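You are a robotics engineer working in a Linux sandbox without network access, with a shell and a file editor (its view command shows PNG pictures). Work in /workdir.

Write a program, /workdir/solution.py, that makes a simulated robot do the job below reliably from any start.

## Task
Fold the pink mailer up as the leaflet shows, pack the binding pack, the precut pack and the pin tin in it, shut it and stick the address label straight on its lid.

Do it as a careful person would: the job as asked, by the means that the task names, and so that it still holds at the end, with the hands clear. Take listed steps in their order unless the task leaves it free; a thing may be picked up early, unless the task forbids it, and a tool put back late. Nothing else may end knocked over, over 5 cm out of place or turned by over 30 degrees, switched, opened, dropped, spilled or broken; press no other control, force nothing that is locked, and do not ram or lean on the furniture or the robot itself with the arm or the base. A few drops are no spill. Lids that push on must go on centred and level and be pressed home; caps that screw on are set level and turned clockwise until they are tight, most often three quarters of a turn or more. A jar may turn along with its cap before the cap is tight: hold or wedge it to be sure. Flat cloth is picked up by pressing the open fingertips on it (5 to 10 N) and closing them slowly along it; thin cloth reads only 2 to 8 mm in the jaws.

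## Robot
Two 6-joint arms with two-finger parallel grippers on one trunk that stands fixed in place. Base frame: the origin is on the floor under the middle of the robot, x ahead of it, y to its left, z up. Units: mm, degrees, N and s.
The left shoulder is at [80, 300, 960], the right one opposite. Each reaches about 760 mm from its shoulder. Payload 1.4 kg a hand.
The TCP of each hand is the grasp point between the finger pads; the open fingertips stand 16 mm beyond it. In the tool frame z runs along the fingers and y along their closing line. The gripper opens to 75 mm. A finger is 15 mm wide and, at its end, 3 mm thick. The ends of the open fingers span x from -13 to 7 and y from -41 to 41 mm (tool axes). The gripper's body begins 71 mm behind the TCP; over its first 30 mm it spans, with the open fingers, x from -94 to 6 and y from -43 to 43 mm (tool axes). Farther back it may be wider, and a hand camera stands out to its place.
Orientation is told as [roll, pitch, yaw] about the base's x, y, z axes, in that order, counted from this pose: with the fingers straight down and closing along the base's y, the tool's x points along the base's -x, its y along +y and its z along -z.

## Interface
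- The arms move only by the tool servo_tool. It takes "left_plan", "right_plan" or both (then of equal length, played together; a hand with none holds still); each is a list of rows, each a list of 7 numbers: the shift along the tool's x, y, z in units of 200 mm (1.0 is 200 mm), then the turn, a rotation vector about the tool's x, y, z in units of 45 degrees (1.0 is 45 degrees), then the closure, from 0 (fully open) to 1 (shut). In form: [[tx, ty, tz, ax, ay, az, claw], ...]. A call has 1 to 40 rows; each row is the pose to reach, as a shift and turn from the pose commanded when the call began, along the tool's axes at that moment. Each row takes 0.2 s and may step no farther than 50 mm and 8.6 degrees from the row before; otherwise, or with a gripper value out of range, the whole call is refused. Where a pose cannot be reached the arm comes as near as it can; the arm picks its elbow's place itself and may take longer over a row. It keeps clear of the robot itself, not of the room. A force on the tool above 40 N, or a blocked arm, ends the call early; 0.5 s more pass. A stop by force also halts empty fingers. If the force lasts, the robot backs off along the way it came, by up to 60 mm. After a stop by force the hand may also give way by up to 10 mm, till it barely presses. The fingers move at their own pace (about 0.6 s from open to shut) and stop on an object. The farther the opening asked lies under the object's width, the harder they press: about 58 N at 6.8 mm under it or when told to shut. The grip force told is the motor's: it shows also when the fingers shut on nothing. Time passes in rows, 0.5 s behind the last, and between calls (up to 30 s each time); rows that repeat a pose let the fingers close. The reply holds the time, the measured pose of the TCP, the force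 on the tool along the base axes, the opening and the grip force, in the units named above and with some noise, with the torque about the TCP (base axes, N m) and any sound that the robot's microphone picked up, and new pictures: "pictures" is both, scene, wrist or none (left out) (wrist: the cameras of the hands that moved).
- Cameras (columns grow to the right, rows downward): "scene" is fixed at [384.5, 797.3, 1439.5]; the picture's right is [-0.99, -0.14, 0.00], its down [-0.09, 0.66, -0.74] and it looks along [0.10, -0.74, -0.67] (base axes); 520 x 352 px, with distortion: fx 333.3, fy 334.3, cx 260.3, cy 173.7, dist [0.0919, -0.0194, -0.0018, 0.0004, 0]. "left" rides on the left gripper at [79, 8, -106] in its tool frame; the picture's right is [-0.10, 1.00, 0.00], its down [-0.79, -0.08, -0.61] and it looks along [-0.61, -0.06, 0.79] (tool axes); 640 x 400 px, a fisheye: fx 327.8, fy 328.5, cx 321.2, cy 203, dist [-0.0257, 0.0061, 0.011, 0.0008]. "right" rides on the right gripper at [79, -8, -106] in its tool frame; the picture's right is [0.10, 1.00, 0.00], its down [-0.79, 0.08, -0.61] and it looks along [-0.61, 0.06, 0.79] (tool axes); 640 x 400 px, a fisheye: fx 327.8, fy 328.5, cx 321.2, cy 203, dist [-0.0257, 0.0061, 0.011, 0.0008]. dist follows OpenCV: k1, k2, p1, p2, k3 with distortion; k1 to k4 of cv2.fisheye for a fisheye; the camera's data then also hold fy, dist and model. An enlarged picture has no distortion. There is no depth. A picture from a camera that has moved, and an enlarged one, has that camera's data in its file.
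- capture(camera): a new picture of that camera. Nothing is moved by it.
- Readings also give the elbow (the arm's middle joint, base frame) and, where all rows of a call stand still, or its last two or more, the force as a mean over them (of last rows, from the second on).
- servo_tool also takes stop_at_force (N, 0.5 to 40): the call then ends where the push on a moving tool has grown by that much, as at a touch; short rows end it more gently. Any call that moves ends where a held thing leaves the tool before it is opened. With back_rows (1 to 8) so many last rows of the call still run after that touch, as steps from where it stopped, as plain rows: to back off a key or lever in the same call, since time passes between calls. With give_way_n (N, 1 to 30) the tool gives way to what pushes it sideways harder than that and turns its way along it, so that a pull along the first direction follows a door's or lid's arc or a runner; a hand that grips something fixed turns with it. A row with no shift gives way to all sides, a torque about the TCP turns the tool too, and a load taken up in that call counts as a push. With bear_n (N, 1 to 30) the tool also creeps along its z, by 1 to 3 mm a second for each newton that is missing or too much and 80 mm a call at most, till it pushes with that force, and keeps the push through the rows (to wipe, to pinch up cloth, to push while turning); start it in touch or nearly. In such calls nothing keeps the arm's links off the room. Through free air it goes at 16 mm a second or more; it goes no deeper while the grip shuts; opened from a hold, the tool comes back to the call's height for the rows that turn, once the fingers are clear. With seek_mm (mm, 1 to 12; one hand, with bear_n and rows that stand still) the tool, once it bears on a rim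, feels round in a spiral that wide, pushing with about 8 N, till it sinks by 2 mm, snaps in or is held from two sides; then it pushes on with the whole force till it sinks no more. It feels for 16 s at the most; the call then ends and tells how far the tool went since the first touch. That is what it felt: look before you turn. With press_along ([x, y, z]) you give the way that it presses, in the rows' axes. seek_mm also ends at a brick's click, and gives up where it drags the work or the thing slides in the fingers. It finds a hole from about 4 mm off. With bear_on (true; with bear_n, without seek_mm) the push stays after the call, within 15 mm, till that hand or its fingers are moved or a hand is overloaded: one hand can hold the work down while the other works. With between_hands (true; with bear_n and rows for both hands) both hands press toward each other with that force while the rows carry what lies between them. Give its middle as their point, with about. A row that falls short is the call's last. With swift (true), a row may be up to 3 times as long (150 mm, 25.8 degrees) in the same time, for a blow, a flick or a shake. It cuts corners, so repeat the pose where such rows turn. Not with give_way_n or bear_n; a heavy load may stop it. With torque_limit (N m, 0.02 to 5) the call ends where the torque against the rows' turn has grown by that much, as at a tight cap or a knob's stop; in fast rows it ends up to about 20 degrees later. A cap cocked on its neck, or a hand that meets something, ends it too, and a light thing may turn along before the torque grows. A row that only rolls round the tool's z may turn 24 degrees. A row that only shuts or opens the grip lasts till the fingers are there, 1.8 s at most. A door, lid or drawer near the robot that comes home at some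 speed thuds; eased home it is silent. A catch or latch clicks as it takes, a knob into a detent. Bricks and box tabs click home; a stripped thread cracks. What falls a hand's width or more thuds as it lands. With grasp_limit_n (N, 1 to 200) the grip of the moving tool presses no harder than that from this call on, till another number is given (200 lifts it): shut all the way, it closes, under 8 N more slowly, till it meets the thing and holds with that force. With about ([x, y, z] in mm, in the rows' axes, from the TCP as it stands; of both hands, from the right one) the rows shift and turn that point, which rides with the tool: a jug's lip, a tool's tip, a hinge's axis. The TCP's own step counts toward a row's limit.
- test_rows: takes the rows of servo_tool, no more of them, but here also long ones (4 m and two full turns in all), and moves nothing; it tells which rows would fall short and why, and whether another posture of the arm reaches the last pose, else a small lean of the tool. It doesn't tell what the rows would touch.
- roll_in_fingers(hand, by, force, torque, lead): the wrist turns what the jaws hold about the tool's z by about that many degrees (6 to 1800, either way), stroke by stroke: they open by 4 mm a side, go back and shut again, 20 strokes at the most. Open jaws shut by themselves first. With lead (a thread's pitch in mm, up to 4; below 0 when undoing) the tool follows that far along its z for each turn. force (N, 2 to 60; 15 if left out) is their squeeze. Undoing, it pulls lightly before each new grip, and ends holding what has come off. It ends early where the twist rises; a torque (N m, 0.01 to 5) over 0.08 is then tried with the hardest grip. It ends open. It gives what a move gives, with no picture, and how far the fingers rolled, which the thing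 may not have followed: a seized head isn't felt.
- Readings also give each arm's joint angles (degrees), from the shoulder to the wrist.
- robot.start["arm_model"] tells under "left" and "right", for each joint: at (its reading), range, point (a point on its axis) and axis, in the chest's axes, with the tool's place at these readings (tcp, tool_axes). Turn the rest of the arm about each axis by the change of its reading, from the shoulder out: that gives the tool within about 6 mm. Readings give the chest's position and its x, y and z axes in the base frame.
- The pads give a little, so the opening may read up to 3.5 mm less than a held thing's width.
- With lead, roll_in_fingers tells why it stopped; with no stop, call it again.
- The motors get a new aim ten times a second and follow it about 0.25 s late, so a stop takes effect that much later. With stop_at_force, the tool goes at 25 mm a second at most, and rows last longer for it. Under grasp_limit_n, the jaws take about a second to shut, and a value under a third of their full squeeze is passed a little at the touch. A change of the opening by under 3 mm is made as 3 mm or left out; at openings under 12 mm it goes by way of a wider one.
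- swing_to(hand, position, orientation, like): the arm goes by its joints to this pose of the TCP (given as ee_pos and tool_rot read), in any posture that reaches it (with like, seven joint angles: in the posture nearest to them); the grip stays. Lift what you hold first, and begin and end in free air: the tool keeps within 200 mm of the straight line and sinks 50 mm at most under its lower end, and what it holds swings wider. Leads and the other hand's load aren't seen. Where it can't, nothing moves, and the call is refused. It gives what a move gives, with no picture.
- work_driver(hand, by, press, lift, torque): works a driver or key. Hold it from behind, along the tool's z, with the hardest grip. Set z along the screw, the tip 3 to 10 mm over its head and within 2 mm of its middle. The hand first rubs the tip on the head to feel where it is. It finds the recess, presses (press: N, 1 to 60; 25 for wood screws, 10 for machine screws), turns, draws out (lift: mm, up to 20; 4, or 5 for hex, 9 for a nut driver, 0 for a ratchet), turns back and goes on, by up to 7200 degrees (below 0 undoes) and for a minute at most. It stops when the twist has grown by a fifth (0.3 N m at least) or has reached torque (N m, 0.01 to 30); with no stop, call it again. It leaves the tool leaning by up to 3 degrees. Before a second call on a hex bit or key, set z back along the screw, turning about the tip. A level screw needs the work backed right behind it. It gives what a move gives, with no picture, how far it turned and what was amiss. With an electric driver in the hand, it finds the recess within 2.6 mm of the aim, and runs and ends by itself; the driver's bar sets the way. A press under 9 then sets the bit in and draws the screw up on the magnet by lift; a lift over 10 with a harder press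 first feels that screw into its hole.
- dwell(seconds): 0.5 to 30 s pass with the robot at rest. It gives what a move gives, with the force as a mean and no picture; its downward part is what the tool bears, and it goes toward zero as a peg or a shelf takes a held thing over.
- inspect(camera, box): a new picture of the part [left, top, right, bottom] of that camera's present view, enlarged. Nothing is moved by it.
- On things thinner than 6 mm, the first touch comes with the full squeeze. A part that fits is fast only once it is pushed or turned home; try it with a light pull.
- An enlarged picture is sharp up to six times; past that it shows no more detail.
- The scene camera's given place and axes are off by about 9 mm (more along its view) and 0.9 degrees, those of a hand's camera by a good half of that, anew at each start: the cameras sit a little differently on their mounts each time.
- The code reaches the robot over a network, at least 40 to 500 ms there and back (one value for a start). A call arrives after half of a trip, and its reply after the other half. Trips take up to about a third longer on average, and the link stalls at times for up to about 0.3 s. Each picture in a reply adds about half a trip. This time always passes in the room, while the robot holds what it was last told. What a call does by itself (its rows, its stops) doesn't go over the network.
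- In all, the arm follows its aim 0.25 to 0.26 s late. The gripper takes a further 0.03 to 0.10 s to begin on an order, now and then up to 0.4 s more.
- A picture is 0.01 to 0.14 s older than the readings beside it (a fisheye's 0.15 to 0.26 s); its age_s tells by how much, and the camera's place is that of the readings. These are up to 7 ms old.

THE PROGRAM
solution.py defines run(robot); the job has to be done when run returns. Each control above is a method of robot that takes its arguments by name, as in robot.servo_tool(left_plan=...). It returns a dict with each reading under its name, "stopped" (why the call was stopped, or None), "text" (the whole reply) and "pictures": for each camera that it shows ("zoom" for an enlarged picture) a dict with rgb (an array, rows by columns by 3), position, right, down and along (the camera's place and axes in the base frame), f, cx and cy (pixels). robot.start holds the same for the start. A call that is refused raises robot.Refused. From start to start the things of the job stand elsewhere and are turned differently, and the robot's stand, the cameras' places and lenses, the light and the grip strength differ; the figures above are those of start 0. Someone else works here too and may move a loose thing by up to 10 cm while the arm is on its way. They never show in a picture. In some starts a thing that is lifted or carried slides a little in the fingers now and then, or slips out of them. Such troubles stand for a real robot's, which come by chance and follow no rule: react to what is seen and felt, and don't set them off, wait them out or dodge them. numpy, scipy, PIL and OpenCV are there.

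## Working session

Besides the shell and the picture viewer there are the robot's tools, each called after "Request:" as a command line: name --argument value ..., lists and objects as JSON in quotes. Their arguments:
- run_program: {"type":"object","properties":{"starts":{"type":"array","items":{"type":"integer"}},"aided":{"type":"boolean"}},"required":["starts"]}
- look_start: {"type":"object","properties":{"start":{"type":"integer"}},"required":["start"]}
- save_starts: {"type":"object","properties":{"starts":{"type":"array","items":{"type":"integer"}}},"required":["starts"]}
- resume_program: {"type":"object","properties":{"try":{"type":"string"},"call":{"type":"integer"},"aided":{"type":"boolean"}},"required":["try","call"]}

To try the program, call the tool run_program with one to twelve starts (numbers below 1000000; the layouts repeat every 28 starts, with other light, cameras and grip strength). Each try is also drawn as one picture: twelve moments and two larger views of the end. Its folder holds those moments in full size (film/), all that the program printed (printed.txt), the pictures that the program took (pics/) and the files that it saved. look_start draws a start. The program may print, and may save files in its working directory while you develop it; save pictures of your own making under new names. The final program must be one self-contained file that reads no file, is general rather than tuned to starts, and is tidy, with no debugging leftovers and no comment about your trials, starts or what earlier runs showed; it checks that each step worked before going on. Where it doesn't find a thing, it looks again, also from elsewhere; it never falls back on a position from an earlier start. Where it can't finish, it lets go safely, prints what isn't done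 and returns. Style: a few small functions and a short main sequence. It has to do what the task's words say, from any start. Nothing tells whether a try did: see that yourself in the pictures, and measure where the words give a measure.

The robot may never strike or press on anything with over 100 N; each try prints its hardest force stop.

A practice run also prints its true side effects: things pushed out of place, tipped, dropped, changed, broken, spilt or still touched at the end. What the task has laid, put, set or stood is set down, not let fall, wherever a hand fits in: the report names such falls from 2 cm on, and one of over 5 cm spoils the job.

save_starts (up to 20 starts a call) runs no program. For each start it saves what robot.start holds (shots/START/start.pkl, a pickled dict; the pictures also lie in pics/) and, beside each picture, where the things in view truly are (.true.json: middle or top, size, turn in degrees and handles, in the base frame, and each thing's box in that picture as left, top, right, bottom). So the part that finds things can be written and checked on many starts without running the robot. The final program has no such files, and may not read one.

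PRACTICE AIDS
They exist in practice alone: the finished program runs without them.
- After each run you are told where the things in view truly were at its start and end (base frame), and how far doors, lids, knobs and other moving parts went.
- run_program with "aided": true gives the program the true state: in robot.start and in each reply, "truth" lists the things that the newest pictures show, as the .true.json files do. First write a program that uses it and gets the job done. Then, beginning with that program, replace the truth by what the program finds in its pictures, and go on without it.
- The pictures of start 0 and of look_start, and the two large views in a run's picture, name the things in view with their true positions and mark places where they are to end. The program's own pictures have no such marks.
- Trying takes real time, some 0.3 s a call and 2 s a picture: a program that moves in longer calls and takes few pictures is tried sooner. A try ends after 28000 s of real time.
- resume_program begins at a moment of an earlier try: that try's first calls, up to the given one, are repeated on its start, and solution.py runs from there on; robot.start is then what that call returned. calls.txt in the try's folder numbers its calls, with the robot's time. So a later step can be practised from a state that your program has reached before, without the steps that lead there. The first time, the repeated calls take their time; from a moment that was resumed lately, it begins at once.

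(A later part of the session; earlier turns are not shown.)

```bash
cd /workdir && cat final/a_math.py final/d_rig.py final/e_view.py
```

```text
"""Folds a flat mailer into a box, packs it, shuts it and labels it.

Lengths are in mm, angles in degrees and forces in N. A pose is a 4 x 4 matrix. The mailer's own frame has its
origin under the middle of its floor, u to its right and v towards its lid.
"""
import contextlib
import functools
import itertools

import cv2
import numpy as np
from scipy.optimize import least_squares
from scipy.spatial import cKDTree
from scipy.spatial.transform import Rotation

TABLE = 740.0
FEEDER, LID = 75, 62  # the heights of the label's feeder and of the shut box
X, Y, UP = XYZ = np.eye(3)
EYE = np.eye(4)
DOWN = np.diag([-1.0, 1.0, -1.0])


class Failed(Exception):
    """A step did not work."""


# ---------------------------------------------------------------- poses

def vec(*a):
    return np.array(a, float)


def norm(v):
    return np.linalg.norm(v, axis=-1)


def unit(v):
    return np.asarray(v, float) / np.maximum(norm(v), 1e-9)[..., None]


def sin(deg):
    return np.sin(np.radians(deg))


def cos(deg):
    return np.cos(np.radians(deg))


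def heading(v):
    return np.degrees(np.arctan2(v[..., 1], v[..., 0]))


def wrapped(deg, period=360):
    return (deg + period / 2) % period - period / 2


def rot(axis, deg):
    x, y, z = axis
    K = np.array([[0, -z, y], [z, 0, -x], [-y, x, 0]])
    deg = np.asarray(deg, float)[..., None, None]
    return XYZ + sin(deg) * K + (1 - cos(deg)) * (K @ K)


def rotvec(R):
    return np.degrees(Rotation.from_matrix(R).as_rotvec())


def pose(p=(0, 0, 0), R=XYZ):
    p = np.asarray(p, float)
    T = np.zeros(np.broadcast_shapes(p.shape[:-1], R.shape[:-2]) + (4, 4))
    T[..., :3, :3], T[..., :3, 3], T[..., 3, 3] = R, p, 1
    return T


def nudge(x):
    """The pose that shifts by x[:3] and turns by the rotation vector x[3:]."""
    return pose(x[..., :3], Rotation.from_rotvec(np.radians(x[..., 3:6])).as_matrix())


def change(A, B):
    """The nudge that leads from pose A to pose B."""
    D = inv(A) @ B
    return np.concatenate([D[..., :3, 3], rotvec(D[..., :3, :3])], -1)


def inv(T):
    return np.linalg.inv(T)


def apply(T, p):
    p = np.asarray(p, float)
    if p.ndim == 1:
        return T[..., :3, :3] @ p + T[..., :3, 3]
    return p @ np.swapaxes(T[..., :3, :3], -1, -2) + T[..., None, :3, 3]


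def about(p, axis, deg):
    R = rot(axis, deg)
    return pose(p - R @ np.asarray(p, float), R)


def lying(x, y, yaw):
    """The pose of a thing on the table."""
    return pose(np.stack(np.broadcast_arrays(x, y, TABLE), -1), rot(UP, yaw))


def yaw_of(T):
    return heading(T[..., :2, 0])


def between(A, B, t, centre=(0, 0, 0)):
    """Part of the way from A to B, with the given point on a straight line."""
    C = pose(centre)
    return A @ C @ nudge(np.multiply.outer(t, change(A @ C, B @ C))) @ inv(C)


def lifted(T, height):
    return pose(np.multiply.outer(height, UP)) @ T


def backed(T, way):
    return T @ pose(np.multiply.outer(way, -UP))


def grid(*ranges):
    return np.stack(np.meshgrid(*ranges, indexing='ij'), -1).reshape(-1, len(ranges))


# ---------------------------------------------------------------- moving the hands

class Hand(Arm):
    """One arm with its gripper. Poses are true ones; its flaws tell how they differ from the motors' readings."""

    def __init__(self, rig, name, side):
        super().__init__(side)
        self.rig, self.name = rig, name
        self.motors, self.flaws = Arm(side), np.zeros(18)
        self.aim, self.gap = self.reading(), self.opening()
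        self.camera = inv(self.aim) @ camera_pose(rig.reply['pictures'][name])
        self.home = at((70, 540 * side, 955), lean(88 * side, 0))
        self.hold, self.grip, self.load = None, EYE, None

    @property
    def other(self):
        return self.rig.hand(-self.side)

    def reading(self):
        turn = Rotation.from_euler('xyz', self.rig.reply[self.name + '_tool_rot'], degrees=True)
        return pose(self.rig.reply[self.name + '_ee_pos'], turn.as_matrix() @ DOWN)

    def opening(self):
        return self.rig.reply[self.name + '_finger_gap']

    def joints(self, motor_pose=None):
        q = self.motors.solve(self.reading() if motor_pose is None else motor_pose)[0]
        return q + slack(q, self.flaws)

    def motor_joints(self, q):
        return q - slack(q - slack(q, self.flaws), self.flaws)

    def margin(self, q):
        return self.motors.margin(self.motor_joints(q))

    def shapes(self, q):
        """The arm's balls as they truly lie, and as the robot, which keeps clear of itself, believes them to."""
        return np.stack([self.balls(q), self.motors.balls(self.motor_joints(q))], -3)

    def room(self, q, gap, things, load=0):
        """How far the arm and its load stay from the table and from a tree of points, and how far from the stand."""
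        fingers = [(0, y, z) for y in (gap / 2 + 2, -gap / 2 - 2) for z in (10, -20)] + [(-45, 0, -35), (0, 0, 10)]
        shapes, radii = self.shapes(q), np.r_[RADII[1:], 7, 12, 7, 12, 20, load or -99]
        centres = np.concatenate([shapes[..., 0, 1:, :], apply(self.forward(q), fingers)], -2)
        away = np.minimum(things.query(centres, distance_upper_bound=150)[0], 150)
        return (centres[..., 2] - TABLE - radii).min(-1), (away - radii).min(-1), stand_gap(shapes)

    def pose(self):
        return self.forward(self.joints())

    def target(self):
        return self.forward(self.joints(self.aim))

    def motor_pose(self, T):
        q, margin = self.solve(T)
        if margin < -4:
            raise Failed(f'the {self.name} hand cannot reach its work')
        return self.motors.forward(self.motor_joints(q))

    def move(self, *stops, **options):
        return self.rig.move({self: stops}, **options)

    def set_gap(self, gap, hold=2, **options):
        return self.move((self.target(), gap), hold=hold, **options)

    def pinch(self, force):
        """Shuts the fingers where they are; returns the thickness of what they hold."""
        self.set_gap(0, hold=6, grasp_limit_n=force)
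        return self.opening()

    def settle(self):
        """Tells the robot the aimed pose outright, so that small steps do not add up to an error."""
        turn = Rotation.from_matrix(self.aim[:3, :3] @ DOWN).as_euler('xyz', degrees=True)
        with contextlib.suppress(Failed):
            self.rig.call('swing_to', hand=self.name, position=self.aim[:3, 3].tolist(), orientation=turn.tolist())

    def steer(self, stops, frame=EYE, push=None, limit=4, within=99, point=TIP, **options):
        """Follows stops (pose, gap, directions); the push along the directions grows until the tool keeps up."""
        push = np.zeros(len(stops[0][2])) if push is None else push
        for T, gap, ways in stops:
            for _ in range(4):
                F = frame() if callable(frame) else frame
                D = np.asarray(ways) @ F[:3, :3].T
                self.move((self.loaded(F @ T, push @ D, point), gap), **options)
                lag = D @ (apply(F @ T, point) - apply(self.pose(), point))
                push = push + 0.7 * np.linalg.solve(D @ self.compliance(F @ T, point) @ D.T, lag)
                push *= min(1, limit / (norm(push) + 1e-9))
                if norm(lag) < within:
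                    break
        return push

    def reach(self, T, within=2, **options):
        self.steer([(T, self.gap, XYZ)], limit=3, within=within, hold=1, **options)

    def travel(self, T, gap=None, load=0):
        """Goes through free air to T, round whatever is in the way; load is the radius of what the hand carries."""
        gap = self.gap if gap is None else gap
        postures = find_route(self, self.joints(self.aim), self.solve(T)[0], max(gap, self.gap), load)
        self.move(*[(P, gap) for P in self.forward(postures[1:-1])], (T, gap), step=45, careful=load > 0)
        self.settle()

    def rests(self):
        return norm(change(self.target(), self.home)) < 30

    def rest(self):
        if not self.rests():
            self.travel(self.home)


def slack(q, flaws):
    return flaws[:6] + flaws[12:] * np.radians(q - Q_MIDDLE)


class Rig:
    """The robot, and what it knows of its workplace."""

    def __init__(self, robot):
        self.robot, self.reply, self.heard = robot, robot.start, ''
        self.hands = self.left, self.right = Hand(self, 'left', 1), Hand(self, 'right', -1)
        self.scene = View(robot.start['pictures']['scene'])
        self.scene_flaws, self.trunk_flaws = np.zeros(6), np.zeros(3)
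        self.tints, self.sightings = {}, []
        self.box = self.bench = None
        self.packs, self.places = new_packs(), {}

    def hand(self, side):
        return self.left if side > 0 else self.right

    def loose_packs(self):
        return [pack for pack in self.packs if pack.T is not None]

    def things(self, *but):
        """A tree of points on all that stands in the hands' way."""
        known = [self.box, self.bench, *self.loose_packs()]
        points = np.vstack([(0, 0, 0)] + [thing.points() for thing in known if thing and thing not in but])
        return cKDTree(points[abs(points[:, 2] - TABLE) > 5])

    def call(self, tool, **arguments):
        try:
            reply = getattr(self.robot, tool)(**arguments)
        except self.robot.Refused as refusal:
            raise Failed(f'{tool} was refused: {refusal}') from None
        if 'left_ee_pos' in reply:
            self.reply = reply
        self.heard += reply.get('heard') or ''
        return reply

    def rest(self):
        for hand in self.hands:
            hand.rest()

    def wait(self, seconds):
        self.call('dwell', seconds=seconds)

    def move(self, paths, step=25, hold=0, careful=False, **options):
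        """Moves hands together along their stops, each a pose or (pose, gap); careful: a lost hold is a failure."""
        ends = {}
        for hand, stops in paths.items():
            stops = [s if isinstance(s, tuple) else (s, hand.gap) for s in stops]
            ends[hand] = [(hand.motor_pose(T), gap) for T, gap in stops]
        rows = in_rows(ends, step, hold)
        for _ in range(40):
            count = self.play({hand: r[:40] for hand, r in rows.items()}, options)
            lost = self.reply['stopped']
            if lost:
                kept = {hand: [(hand.aim, hand.gap)] * len(next(iter(rows.values()))) for hand in self.hands}
                for hand in self.hands:
                    hand.aim = hand.reading()
                if careful or 'held thing' not in lost:
                    raise Failed(lost)
                rows = in_rows({hand: r[count - 1:] for hand, r in (kept | rows).items()}, 45, 0)
            else:
                rows = {hand: r[count:] for hand, r in rows.items()}
            if not all(rows.values()):
                return

    def play(self, rows, options):
        """Plays up to 40 rows; returns how many were begun."""
        plans = {}
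        for hand, stops in rows.items():
            steps = change(hand.aim, np.array([T for T, _ in stops])) / (200, 200, 200, 45, 45, 45)
            plans[hand.name + '_plan'] = np.c_[steps, [np.clip(1 - gap / 75, 0, 1) for _, gap in stops]].tolist()
        reply = self.call('servo_tool', **plans, **options)
        for hand, stops in rows.items():
            hand.aim, hand.gap = stops[-1]
        for hand in rows:
            if any(key.startswith(hand.name + ' hand out of reach') for key in reply):
                hand.aim = hand.reading()
                raise Failed(f'the {hand.name} hand fell short of its way')
        words = (reply['stopped'] or '').split()
        return int(words[words.index('row') + 1].rstrip(':')) if 'row' in words else len(stops)


def in_rows(ends, step, hold):
    """Cuts the hands' stops into rows that are short enough for the robot."""
    starts = {hand: [(hand.aim, hand.gap)] + stops[:-1] for hand, stops in ends.items()}
    legs = {hand: change(*(np.array([T for T, _ in stops]) for stops in (starts[hand], ends[hand]))) for hand in ends}
    turn = 8.4 if step > 40 else 7
    counts = np.max([np.maximum(norm(d[:, :3]) / step, norm(d[:, 3:]) / turn) for d in legs.values()], 0).astype(int) + 1
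    rows = {hand: [(T @ nudge(d * i / n), gap + (last - gap) * i / n)
                   for (T, gap), (_, last), d, n in zip(starts[hand], ends[hand], legs[hand], counts) for i in range(1, n + 1)]
            for hand in ends}
    return {hand: r + r[-1:] * hold for hand, r in rows.items()}


def find_route(hand, first, last, gap, load):
    """Postures that lead from one to another, clear of the table, what is on it, the stand and the other arm."""
    things, other = hand.rig.things(), hand.other.shapes(hand.other.joints())

    def judge(vias):
        ends = [first, *np.clip(vias, Q_LOW + 8, Q_HIGH - 8).reshape(-1, 6), last]
        q = np.vstack([first] + [np.linspace(a, b, int(abs(b - a).max() / 3.5) + 2)[1:] for a, b in zip(ends, ends[1:])])
        room, tool = np.min([*hand.room(q, gap, things, load), arm_gap(hand.shapes(q), other)], 0), hand.forward(q)
        wanted = np.minimum(*(room[k] + 0.2 * norm(tool[:, :3, 3] - tool[k, :3, 3]) for k in (0, -1)))
        return (room - np.minimum(wanted, 25)).min(), q

    drawn, chance = vec(0, -22, 8, 10, 0, 0), np.random.default_rng(0)
    plain = [np.empty((0, 6)), [first + drawn, last + drawn], [first + drawn], [last + drawn]]
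    wider = ([q + k * drawn + chance.normal(0, 5 * k, 6) * (1, 0.6, 1.5, 2, 2, 2) for q in (first, last)]
             for k in np.linspace(0.5, 3, 150))
    best = (-np.inf, None)
    for vias in itertools.chain(plain, wider):
        best = max(best, judge(np.array(vias)), key=lambda route: route[0])
        if best[0] > -4:
            break
    return best[1]


# ---------------------------------------------------------------- pictures

def camera_pose(picture):
    u, _, vt = np.linalg.svd(np.column_stack([picture['right'], picture['down'], picture['along']]))
    return pose(picture['position'], u @ vt)


class View:
    """A picture with its lens; T is the camera's pose."""

    def __init__(self, picture):
        self.rgb, self.T = picture['rgb'], camera_pose(picture)
        self.focus = vec(picture['f'], picture.get('fy') or picture['f'])
        self.centre = vec(picture['cx'], picture['cy'])
        self.fisheye = picture.get('model') == 'fisheye'
        self.lens = picture.get('dist', np.zeros(5))

    def project(self, points):
        p = (points - self.T[:3, 3]) @ self.T[:3, :3]
        k = self.lens
        if self.fisheye:
            angle = np.arctan2(norm(p[..., :2]), p[..., 2])
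            xy = unit(p[..., :2]) * (angle * np.polyval([*k[3::-1], 1], np.minimum(angle ** 2, 1.8)))[..., None]
        else:
            xy = p[..., :2] / np.maximum(p[..., 2:], 1)
            r2 = np.minimum((xy ** 2).sum(-1, keepdims=True), 2)
            xy = xy * (np.polyval([k[4], k[1], k[0], 1], r2) + 2 * xy @ [[k[3]], [k[2]]]) + r2 * (k[3], k[2])
        return np.float32(xy * self.focus + self.centre)

    def sample(self, image, pixels, outside=0):
        """The image's values at these pixels (an array of rows of them)."""
        return cv2.remap(image, pixels, None, cv2.INTER_LINEAR, borderValue=outside)

    def develop(self, tint, hands):
        """Takes the colour cast out, and marks what is pink, what the arms leave clear and what is not dark either."""
        self.colour = cv2.GaussianBlur(np.float32(self.rgb / tint), (0, 0), 0.7)
        self.light = self.colour.mean(2)
        self.red, self.blue = ((self.colour[..., k] - self.colour[..., 1]) / (self.light + 20) for k in (0, 2))
        self.pink = np.min([self.red + self.blue, 4 * self.blue + 0.25, 2.5 * self.red], 0)
        self.bright = np.percentile(self.light, 80)
        self.clear = np.ones(self.light.shape, np.float32)
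        for hand in hands:
            self.hide(hand.balls(hand.joints())[-8:], RADII[-8:])
        lit = self.light > np.where(self.pink > PINK, 0.2, 0.4) * self.bright
        self.open = self.clear * cv2.erode(np.float32(lit), np.ones((3, 3)))
        return self

    def hide(self, balls, radii):
        away = norm(balls - self.T[:3, 3])
        ahead = (balls - self.T[:3, 3]) @ self.T[:3, 2] > np.maximum(0.3 * away, 2 * radii)
        pixels, sizes = np.int32(self.project(balls)).tolist(), self.focus[0] * (2.4 * radii + 8) / away
        for k in np.flatnonzero(ahead[1:] & ahead[:-1]):
            cv2.line(self.clear, pixels[k], pixels[k + 1], 0, int(sizes[k:k + 2].max()))

    def plan(self, image, points):
        """The image's values at a grid of points; 0 where they are not in view."""
        return self.sample(image, self.project(points))


def tint_of(rgb):
    """The colour cast of a picture, from its bright and nearly grey parts."""
    pixels = cv2.blur(np.float32(rgb), (3, 3))[::4, ::4].reshape(-1, 3) + 4
    red, _, blue = np.log(pixels / pixels[:, 1:2]).T
    grey = (pixels[:, 1] > 90) & (pixels.max(1) < 250) & (red + blue < 0.1) & (abs(red - 0.1) < 0.2) & (blue > -0.4)
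    if grey.sum() < 50:
        return vec(1.1, 1, 0.9)
    return np.exp([np.median(red[grey]), 0, np.percentile(blue[grey], 65)])


def photograph(rig, camera, reply):
    """The reply's picture, from where the camera truly is."""
    view = View(next(iter(reply['pictures'].values())))
    if camera == 'scene':
        view.T = rig.scene.T @ nudge(rig.scene_flaws) @ inv(rig.scene.T) @ view.T
    else:
        hand = getattr(rig, camera)
        view.T = hand.pose() @ hand.camera @ nudge(hand.flaws[6:12])
    return view.develop(rig.tints.setdefault(camera, tint_of(view.rgb)), rig.hands)


def hand_view(hand):
    hand.move(hand.target(), hold=2)
    return photograph(hand.rig, hand.name, hand.rig.call('capture', camera=hand.name))


def scene_view(rig, points=None):
    """The scene camera's picture, enlarged about these points if any are given."""
    if points is None:
        return photograph(rig, 'scene', rig.call('capture', camera='scene'))
    pixels, size = rig.scene.project(points), rig.scene.rgb.shape[1::-1]
    low, high = np.clip(pixels.min(0) - 20, 0, np.subtract(size, 60)), np.clip(pixels.max(0) + 20, 60, size)
    return photograph(rig, 'scene', rig.call('inspect', camera='scene', box=np.int32([*low, *high]).tolist()))
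```

```bash
cd /workdir && cat final/h_bench.py final/i_poses.py final/j_plan.py
```

```text
# ---------------------------------------------------------------- seeing the table and the packs

CELL = 4


def level(xs, ys, z=TABLE):
    """A grid of points at one height, with a row for each x."""
    return grid(xs, ys, [z]).reshape(len(xs), len(ys), 3)


def front_edge(views, xs, ys, slopes):
    """The line x = a + b y along which the light table gives way to the dark floor."""
    drop, points = 0, level(xs, ys)
    for view in views:
        on, off = (view.plan(view.light, points + d * X) for d in (1.5, -1.5))
        bare = view.plan(view.open * (view.pink < PINK), points + 6 * X) * (view.plan(view.open, points - 6 * X) < 0.1)
        drop = drop + bare * (off > 0) * np.maximum(on - off, 0) / view.bright
    rows = np.clip(np.arange(len(xs))[:, None] + np.rint(slopes[:, None, None] * ys).astype(int), 0, len(xs) - 1)
    scores = cv2.GaussianBlur(drop[rows, np.arange(len(ys))].sum(2), (5, 1), 1)
    slope, x = np.unravel_index(scores.argmax(), scores.shape)
    return vec(xs[x], slopes[slope])


def plain(view, points):
    """Whether the view shows bare table or flat card at the points."""
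    colour = cv2.blur(view.plan(view.colour, points), (2, 2))
    contrast = cv2.morphologyEx(colour, cv2.MORPH_GRADIENT, np.ones((3, 3))).max(2) / (colour.mean(2) + 20)
    good = (contrast < 0.09) & (view.plan(view.open, points) > 0.9) & (view.plan(view.blue, points) > -0.45)
    return cv2.erode(np.uint8(good), np.ones((3, 3))) > 0


class Bench:
    """The table: its front edge, its left end and the outline of what stands on it."""

    def __init__(self, views, loose):
        self.edge = front_edge(views, np.arange(150, 420), np.arange(-400, 400, 5), np.linspace(-0.05, 0.05, 21))
        self.frame = lying(self.edge[0], 0, -np.degrees(self.edge[1]))
        self.end = self.find_end(views)
        cells = apply(self.frame, level(np.arange(50, 560, CELL), np.arange(-600, 680, CELL), 0))
        taken = ~np.any([plain(view, cells) for view in views], 0) & (abs(self.inside(cells)[1]) > 24)
        taken &= cKDTree(loose[:, :2]).query(cells[..., :2])[0] > 22
        self.feet = cells[cv2.erode(np.uint8(taken), np.ones((3, 3))) > 0]
        self.tree = cKDTree(self.feet[:, :2])

    def find_end(self, views):
        """The dark seam between the table and the bench beside it."""
        ys = np.arange(180, 620, 2)
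        points, seam = apply(self.frame, level(np.arange(20, 380, 10), ys, 0)), 0
        for view in views:
            light = [view.plan(view.light, points + d * Y) for d in (0, 12, -12)]
            seam = seam + np.clip((np.minimum(*light[1:]) - light[0]) / view.bright, 0, 0.4).sum(0)
        return ys[seam.argmax()]

    def add_feeder(self, L):
        """Puts the feeder's own outline, with the label's free end, in the place of its rough one."""
        parts = (range(-60, 61, CELL), range(-21, 100, CELL)), (range(-30, 31, CELL), range(-45, -21, CELL))
        feeder = apply(L, np.vstack([grid(*part, [0]) for part in parts]))
        self.feet = np.vstack([self.feet[cKDTree(feeder).query(self.feet)[0] > 30], feeder])
        self.tree = cKDTree(self.feet[:, :2])

    def inside(self, points):
        """How far the points lie from the table's front edge and from its left end."""
        local = apply(inv(self.frame), points)
        return local[..., 0], self.end - local[..., 1]

    def room(self, points):
        return np.minimum(self.tree.query(points[..., :2], distance_upper_bound=100)[0], 100)

    def points(self):
        return np.vstack([self.feet[k::7] + height * UP for k, height in enumerate((15, 35, 55, 75))])


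class Pack:
    """One of the things to pack: its size, a test for its hue and, once seen, its pose."""

    def __init__(self, name, size, hue, coloured_sides, side, slot, across, rake):
        self.name, self.size, self.hue, self.T = name, vec(*size), hue, None
        self.side, self.slot, self.across, self.rake = side, slot, across, rake
        self.corners = grid((-0.47, 0.47), (-0.46, 0.46), (0.9, 0.3) if coloured_sides else (1,)) * size

    def shows(self, view):
        return np.float32(self.hue(view)) * view.clear

    def points(self):
        return apply(self.T, grid(*[np.linspace(-0.5, 0.5, 5)] * 2, (0.8,)) * self.size)

    def width(self, grasp):
        return abs(grasp[..., :2, 1]) @ self.size[:2]

    def spot(self, views, centre=(490, 60), span=(290, 570)):
        """Where the views show most of the pack's colour, within a span of the centre; None if they show none."""
        points = level(*(np.arange(c - s, c + s, CELL) for c, s in zip(centre, span)), TABLE + 14)
        shown = sum(view.plan(self.shows(view), points) for view in views)
        share = cv2.blur(shown, (17, 17), borderType=cv2.BORDER_CONSTANT)
        if share.max() > 0.04:
            return np.average(points, (0, 1), shown * (norm(points - points.reshape(-1, 3)[share.argmax()]) < 110))

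    def find(self, views, *region):
        """Fits the pack's outline to that of its colour in the views; returns whether it fits."""
        ways, spot = rot(UP, np.arange(0, 360, 15))[:, 0], self.spot(views, *region)
        if spot is None:
            return False
        points = level(*(np.arange(c - 85, c + 85) for c in spot[:2]), TABLE + self.size[2])
        eyes, extents = [], []
        for view in views:
            mask = cv2.morphologyEx(view.plan(self.shows(view), points), cv2.MORPH_OPEN, np.ones((3, 3))) > 0.5
            if mask.sum() > 300:
                eyes.append(view.T[:3, 3])
                extents.append((points[mask] @ ways.T).max(0))
        if not eyes:
            return False
        eyes = np.array(eyes)[:, None]

        def misfit(x):
            corners = apply(lying(*x), self.corners)
            seen = eyes + (corners - eyes) * (points[0, 0, 2] - eyes[..., 2:]) / (corners - eyes)[..., 2:]
            return ((seen @ ways.T).max(1) - extents).ravel()

        fit = min((least_squares(misfit, (*spot[:2], yaw), loss='soft_l1', f_scale=1.5) for yaw in range(0, 180, 30)),
                  key=lambda result: result.cost)
        miss = np.percentile(abs(fit.fun).reshape(len(eyes), -1), 80, 1).min()
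        if miss < 7:
            before = 0 if self.T is None else yaw_of(self.T)
            self.T = lying(*fit.x[:2], before + wrapped(fit.x[2] - before, 90 if self.size[0] == self.size[1] else 180))
        return miss < 7


def is_blue(view):
    return (view.blue > 0.2) & (view.red < 0.03)


def is_yellow(view):
    return (view.blue < -0.45) & (view.red > 0.05) & (view.red < -view.blue)


def is_teal(view):
    return (view.red < -0.17) & (view.blue < 0.12)


def new_packs():
    """The packs, each with its hand, its slot (u, v, the hand's heading), the headings to take it at and the rake."""
    return [Pack('binding pack', (80, 40, 16), is_blue, True, -1, (8, 4, 90), (0, 180), 20),
            Pack('precut pack', (52, 52, 17), is_teal, False, 1, (-46.5, 2, 0), (0, 90, 180, 270), 10),
            Pack('pin tin', (60, 36, 16), is_yellow, True, 1, (52.5, 2, 0), (90, 270), 26)]


def close_view(rig, spot):
    """A view of a spot of the table from whichever hand gets over it best."""
    poses, things = backed(at(spot, lean(*grid(range(0, 360, 30), (0, 15, 30)).T)), 140), rig.things()
    scores = np.array([ease(hand, poses, 75, things) for hand in rig.hands])
    hand = rig.hands[scores.max(1).argmax()]
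    hand.other.rest()
    hand.travel(poses[scores.max(0).argmax()], 75)
    return hand_view(hand)


def find_pack(rig, pack, views=()):
    """Looks for a pack all over the table: in these views, then in new ones, and from near by where its colour shows."""
    if views and pack.find(views):
        return
    for view in overviews(rig):
        spot = pack.spot([view])
        if spot is not None and (pack.find([view]) or pack.find([close_view(rig, spot)], spot, (130, 130))):
            return
    raise Failed(f'the {pack.name} was not found')


def survey(rig):
    views = list(overviews(rig))
    for pack in rig.packs:
        find_pack(rig, pack, views)
    rig.bench = Bench(views, np.vstack([thing.points() for thing in (rig.box, *rig.packs)]))
    rig.bench.add_feeder(find_label(rig))
    rig.rest()


# ---------------------------------------------------------------- the hands' poses, in the mailer's frame

def aimed(side, towards, tilt, roll, rake=0):
    """An orientation of the left hand (side 1), or its mirror image."""
    return lean(90 - side * (90 - towards), tilt, side * roll, rake)


def grip_on(panel, angles, point, towards, flip):
    """The jaws about a panel, with their tips at a point of it and heading along it."""
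    return panel_frame(panel, angles) @ at(vec(*point, 1), axes(vec(cos(towards), sin(towards), 0), flip * UP))


def side_name(side):
    return 'left ' if side > 0 else 'right '


CORNER = vec(-210, 35, 1)
FLOOR_PRESS = at(vec(-30, 40, 2), lean(-75, 25, 90))
FIRST_GRIP = grip_on('front', {'front': 88}, (-40, -90), 70, 1)
FRONT_GRIP = grip_on('front', {'front': 88}, (62, -90), 115, -1)
FRONT = Crease('front', -40, {})


def under_front(depth, height=7):
    return at(FRONT.point(61 - depth, height), lean(90, 52, -90, 30))


def front_stop(angle, behind=4):
    radius, tilt = (np.interp(angle, (10, 45, 90, 140), keys) for keys in ((45, 42, 42, 46), (52, 48, 30, 20)))
    return at(FRONT.arc(angle, radius, behind), lean(90, tilt, -90, 30)), 0, [FRONT.way(angle + 90), FRONT.way(angle)]


def wall_grip(side, height=25):
    return at(Crease(side_name(side) + 'outer', -12, {}).point(-2.4, height), aimed(side, 0, 0, 90, 25))


def wall_press(side, inset=1.5, tilt=18, rake=25):
    return at(Crease(side_name(side) + 'outer', -12, {}).point(-inset, 63), aimed(side, 0, tilt, 90, rake))


CLEAR_OF_WING = wall_press(1, 3.5, 32, 10)


def tipped(side, roll, pitch, pivot=150):
    """The mailer with one side and its back raised."""
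    return about(side * pivot * X, side * Y, roll) @ about(-58.5 * Y, X, pitch)


def hanging(share):
    """The blank as the hand on its front wall tips it, and as it then hangs, since that wall's crease gives."""
    held = tipped(1, 16 * share, 5 * share)
    return held, held @ nudge(share * vec(0, 0, -7.5, -5, 0, 0))


def lid_grip(back, lid):
    return grip_on('lid', {'back': back, 'lid': lid}, (-55, 212), -13, -1)


BACK_FOLD = [(45, 0), (55, -10), (65, -22), (75, -35), (90, -50), (105, -60), (120, -68), (135, -74), (150, -80), (162, -84),
             (171, -88)]


def ear_stop(side, wall, angles, angle, radius=40, behind=5):
    crease = Crease(f'{side_name(side)}{wall} ear', -90.5 if wall == 'front' else 74.5, angles)
    attitude = (-12, 45, 15) if wall == 'front' else vec(-8, 50, 80) + vec(45, -5, 25) * max(angle, 0) / 150
    return at(crease.arc(angle, radius, behind), aimed(side, *attitude)), 0, [crease.way(angle + 90)]


def ear_entry(side, wall, angles, angle):
    """The poses that bring the fingers behind an ear."""
    T = ear_stop(side, wall, angles, angle, *((48, 20) if angle < 30 else (40, 14)))[0]
    return np.array([lifted(backed(T, 55), 40), backed(T, 45), T])


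# The side wall's way up and over: the angles of its outer and inner part, where the finger meets the inner part,
# the hand's tilt and rake, its gap, and how far the pad lies from the finger's outside.
ROLL_KEYS = np.array([(14, 3, 42, 50, 0, 0, 3), (26, 10, 41, 50, 3, 0, 3), (45, 20, 38, 50, 5, 0, 3),
                      (90, 45, 33, 36, 20, 10, 3), (90, 62, 35, 20, 24, 62, 2), (90, 90, 40, 15, 25, 60, 1.5),
                      (90, 130, 47, 5, 25, 54, 0), (90, 165, 53, 2, 25, 26, 0)])
# A wall that has sprung back is first set upright by the outer finger.
REROLL_KEYS = np.array([(90, 98, 40, 32, 25, 54, 1.5), (90, 130, 47, 12, 25, 50, 0), ROLL_KEYS[-1]])


def roll_stop(side, outer, inner, radius, tilt, rake, gap, lead):
    crease = Crease(side_name(side) + 'outer', -12, {})
    along, across = crease.way(outer + inner), crease.way(outer + inner + 90)
    p = crease.arc(outer, 62) + 4.7 * crease.way(outer + inner / 2) + radius * along - 1.5 * across
    return at(p, aimed(side, 0, tilt, 90, rake), finger(-side * (gap / 2 + lead))), gap, [across, along]


def beside_wall(side, out, height):
    return at(Crease(side_name(side) + 'outer', -12, {}).point(out, height), aimed(side, 0, 50, 90))


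def slot(pack):
    u, v, towards = pack.slot
    return at(vec(u, v, 8), lean(towards, pack.rake))


def open_box(lid, tuck=0):
    return dict.fromkeys(NAMES[1:], 90) | {'lid': lid, 'tuck': tuck, 'left wing': 0, 'right wing': 0}


def lid_clamp(lid):
    return grip_on('lid', open_box(lid), (-62, 165), -16, -1)


def tuck_clamp(lid, tuck):
    return grip_on('tuck', open_box(lid, tuck), (24, 252), -110, 1)


def astride(crease, flip, dip, rake, angle, slack, radius, behind):
    """One finger's end on a flap of the lid, the other finger behind the crease."""
    R = axes(-crease.way(dip), flip * crease.way(dip + 90)) @ rot(Y, rake)
    gap = np.clip(radius * (sin(angle - dip) + max(cos(angle - dip) * sin(dip) / cos(dip), 0)) + 2 + slack, 20, 74)
    return at(crease.arc(angle, radius, behind), R, finger(flip * gap / 2)), gap, [crease.way(angle + 90), crease.way(angle)]


def flap_stop(name, angles, angle, slack=26):
    along, *attitude = {'tuck': (25, 1, -5, -27), 'right wing': (174, 1, 18, 12), 'left wing': (174, -1, 18, 12)}[name]
    return astride(Crease(name, along, angles), *attitude, angle, slack, 42, np.interp(angle, (0, 90), (6, 1)))


def flap_entry(name, angles):
    """The poses and gaps that bring the fingers behind a flap."""
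    T, gap, _ = flap_stop(name, angles, angles[name] - 23)
    return [(pose(90 * X) @ T if name == 'tuck' else backed(T, 50), gap), (T, gap)]


def hook_stop(lid, tuck, slack, behind=1):
    tilt, radius = np.interp(lid, (-8, 1, 21, 33, 45, 72), (16, 11, 6, 6, 17, 46)), np.interp(lid, (21, 72), (36, 30))
    return *astride(Crease('tuck', 25, open_box(lid)), 1, tilt - lid, -18, tuck, slack, radius, behind)[:2], XYZ


def lid_press(lid):
    """The rear finger on the lid, the other one beyond its front edge."""
    tilt, gap = (np.interp(lid, (73, 75, 78, 83, 90), keys) for keys in ((33, 22, 12, 3, 0), (40, 46, 52, 55, 55)))
    R = rot(X, tilt) @ axes(-UP, -Y) @ rot(Y, -18)
    return at(apply(panel_frame('lid', open_box(lid)), (25, 208, -0.5)), R, finger(-gap / 2)), gap, XYZ


def label_grasp(roll):
    return at(vec(0, -31, 0), lean(90, 60, roll))


def label_stop(roll, height):
    """The hand at a height over the label's place, with the far end of the hanging label over its own."""
    return pose((0, 76 - np.sqrt(76 ** 2 - min(height, 40) ** 2), height)) @ label_grasp(roll)


def label_press(u, v):
    return at(vec(u, v, LID), lean(-15, 25, 0, 20))


OVER_LID = backed(label_press(0, 25), 130)


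# ---------------------------------------------------------------- choosing where to work

NOTHING = cKDTree([(0, 0, 0)])


def ease(hand, T, gap, things):
    """How well a hand can take up these poses: 1 is with room to spare, below 0 is not at all."""
    q, margin = hand.solve(T)
    _, room, stand = hand.room(q, gap, things)
    return np.min([margin / 10, room / 15, stand / 20], 0)


class Stage:
    """A piece of work: the mailer's usual place for it, its shapes, and the poses that both hands take up together."""

    def __init__(self, usual, shapes, pairs, rule=None):
        self.usual, self.rule = vec(*usual), rule or supported
        self.outline = np.vstack([placed(folded(angles), RIM_PANEL[::4], RIM[::4]) for angles in shapes])
        self.pairs = pairs

    def ease(self, rig, M):
        things = cKDTree(rig.bench.points())
        room = rig.bench.room(apply(M, self.outline)) + np.maximum(self.outline[:, 2] - 90, 0)
        scores = [self.rule(rig.bench, M), (room.min(-1) - 8) / 20 - (room < 8).sum(-1) / 10]
        for pair in self.pairs:
            poses = [(hand, M @ T) for hand, T in zip(rig.hands, pair) if T is not None]
            scores += [ease(hand, T, 30, things) for hand, T in poses]
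            if len(poses) == 2:
                scores.append(arm_gap(*(hand.shapes(hand.solve(T)[0]) for hand, T in poses)) / 20)
        return np.min(scores, 0)

    def place(self, rig):
        best = self.usual
        for steps, counts in (((14, 40, 8), (8, 4, 2)), ((4, 14, 3), (2, 2, 2))) * 2:
            tries = best + steps * grid(*(range(-n, n + 1) for n in counts))
            scores = np.concatenate([self.ease(rig, lying(*part.T)) for part in np.array_split(tries, 4)])
            best = tries[(np.minimum(scores, 1.2) - norm((tries - self.usual) / (900, 1500, 150))).argmax()]
        return lying(*best)

    def space(self, rig, M):
        """Points of the mailer and the hands that come low over the table."""
        points = [apply(M, self.outline), apply(M, surface(FLAT)[abs(SURFACE[:, 1]) < 60])]
        for hand, T in ((h, T) for pair in self.pairs for h, T in zip(rig.hands, pair) if T is not None):
            points.append(hand.balls(hand.solve(M @ T)[0]) - np.outer(RADII, UP))
        points = np.vstack(points)
        return points[points[:, 2] < TABLE + 35]


def supported(bench, M):
    """The mailer's floor lies on the table."""
    front, left = bench.inside(apply(M, grid((-70, 70), (-58, 58), [0])))
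    return np.minimum(front, left).min(-1) / 10


def overhanging(bench, M):
    """The left wall's corner hangs over the table's edge, far enough to tip the blank by."""
    return np.minimum(1.4 - abs(bench.inside(apply(M, CORNER))[0] + 24) / 7, 1.6 - abs(yaw_of(inv(bench.frame) @ M) - 13) / 5)


def side_stage(side, usual, holder, shape):
    stops = [*ear_entry(side, 'front', shape, 0)[1:], *ear_entry(side, 'back', shape, -45)]
    stops += [ear_stop(side, wall, shape, angle)[0] for wall, angle in (('front', 150), ('back', 0), ('back', 150))]
    stops += [beside_wall(side, 150, 12), wall_grip(side, 12)]
    stops += [roll_stop(side, *key)[0] for key in ROLL_KEYS[2:7]]
    return Stage(usual, [shape], [(T, holder)[::side] for T in stops])


def wrapping(name, angles):
    return [flap_entry(name, angles)[0][0], flap_stop(name, angles, 0)[0], flap_stop(name, angles, 150)[0]]


def packing_stage(usual):
    pairs = [(lifted(slot(pack), height), None)[::pack.side] for pack in new_packs() for height in (0, 100)]
    pairs += [(wall_grip(1), None), (backed(lid_clamp(-42), 90), None)]
    pairs += [(lid_clamp(15), T) for T in wrapping('tuck', open_box(15))]
    pairs += [(lid_clamp(-8), T) for T in wrapping('right wing', open_box(-8, 70))]
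    return Stage(usual, [open_box(-42)], pairs)


def shutting_stage(usual):
    pairs = [(T, tuck_clamp(-8, 70)) for T in (*backed(lid_clamp(-8), vec(0, 90)), *wrapping('left wing', open_box(-8, 70)))]
    pairs += [(CLEAR_OF_WING, lifted(hook_stop(-8, 70, 18)[0], 25))]
    pairs += [(label_press(0, 25), pose((0, -way, LID)) @ label_stop(roll, 13)) for roll in (90, -90) for way in (0, 22)]
    return Stage(usual, [open_box(-8)], pairs)


def stages():
    walls = {'front': 88, 'back': 88, 'lid': -40}
    left_wall = {'left ' + name: 90 for name in ('front ear', 'back ear', 'outer', 'top', 'inner')}
    held, raised = hanging(1)
    return {
        'front': Stage((460, 20, 13), [FLAT], [(None, under_front(-45, 30)), (None, under_front(-20))]
                       + [(FLOOR_PRESS, front_stop(angle)[0]) for angle in (20, 90, 140)] + [(None, FIRST_GRIP)], overhanging),
        'regrip': Stage((410, 20, -50), [{'front': 88}],
                        [(None, backed(grip, way)) for grip in (FIRST_GRIP, FRONT_GRIP) for way in (0, 60)]),
        'back': Stage((405, 10, -62), [{'front': 88}],
                      [(backed(raised @ lid_grip(0, 0), way), held @ FRONT_GRIP) for way in (0, 90)]
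                      + [(lid_grip(*key), FRONT_GRIP) for key in BACK_FOLD[::2]]),
        'left': side_stage(1, (450, 50, -72), FRONT_GRIP, walls),
        'right': side_stage(-1, (450, -20, -104), wall_grip(1), walls | left_wall),
        'packing': packing_stage((425, -40, -77)),
        'shutting': shutting_stage((425, -40, -77))}


STAGES = stages()


def plan(rig):
    survey(rig)
    rig.places = {name: stage.place(rig) for name, stage in STAGES.items()}
```

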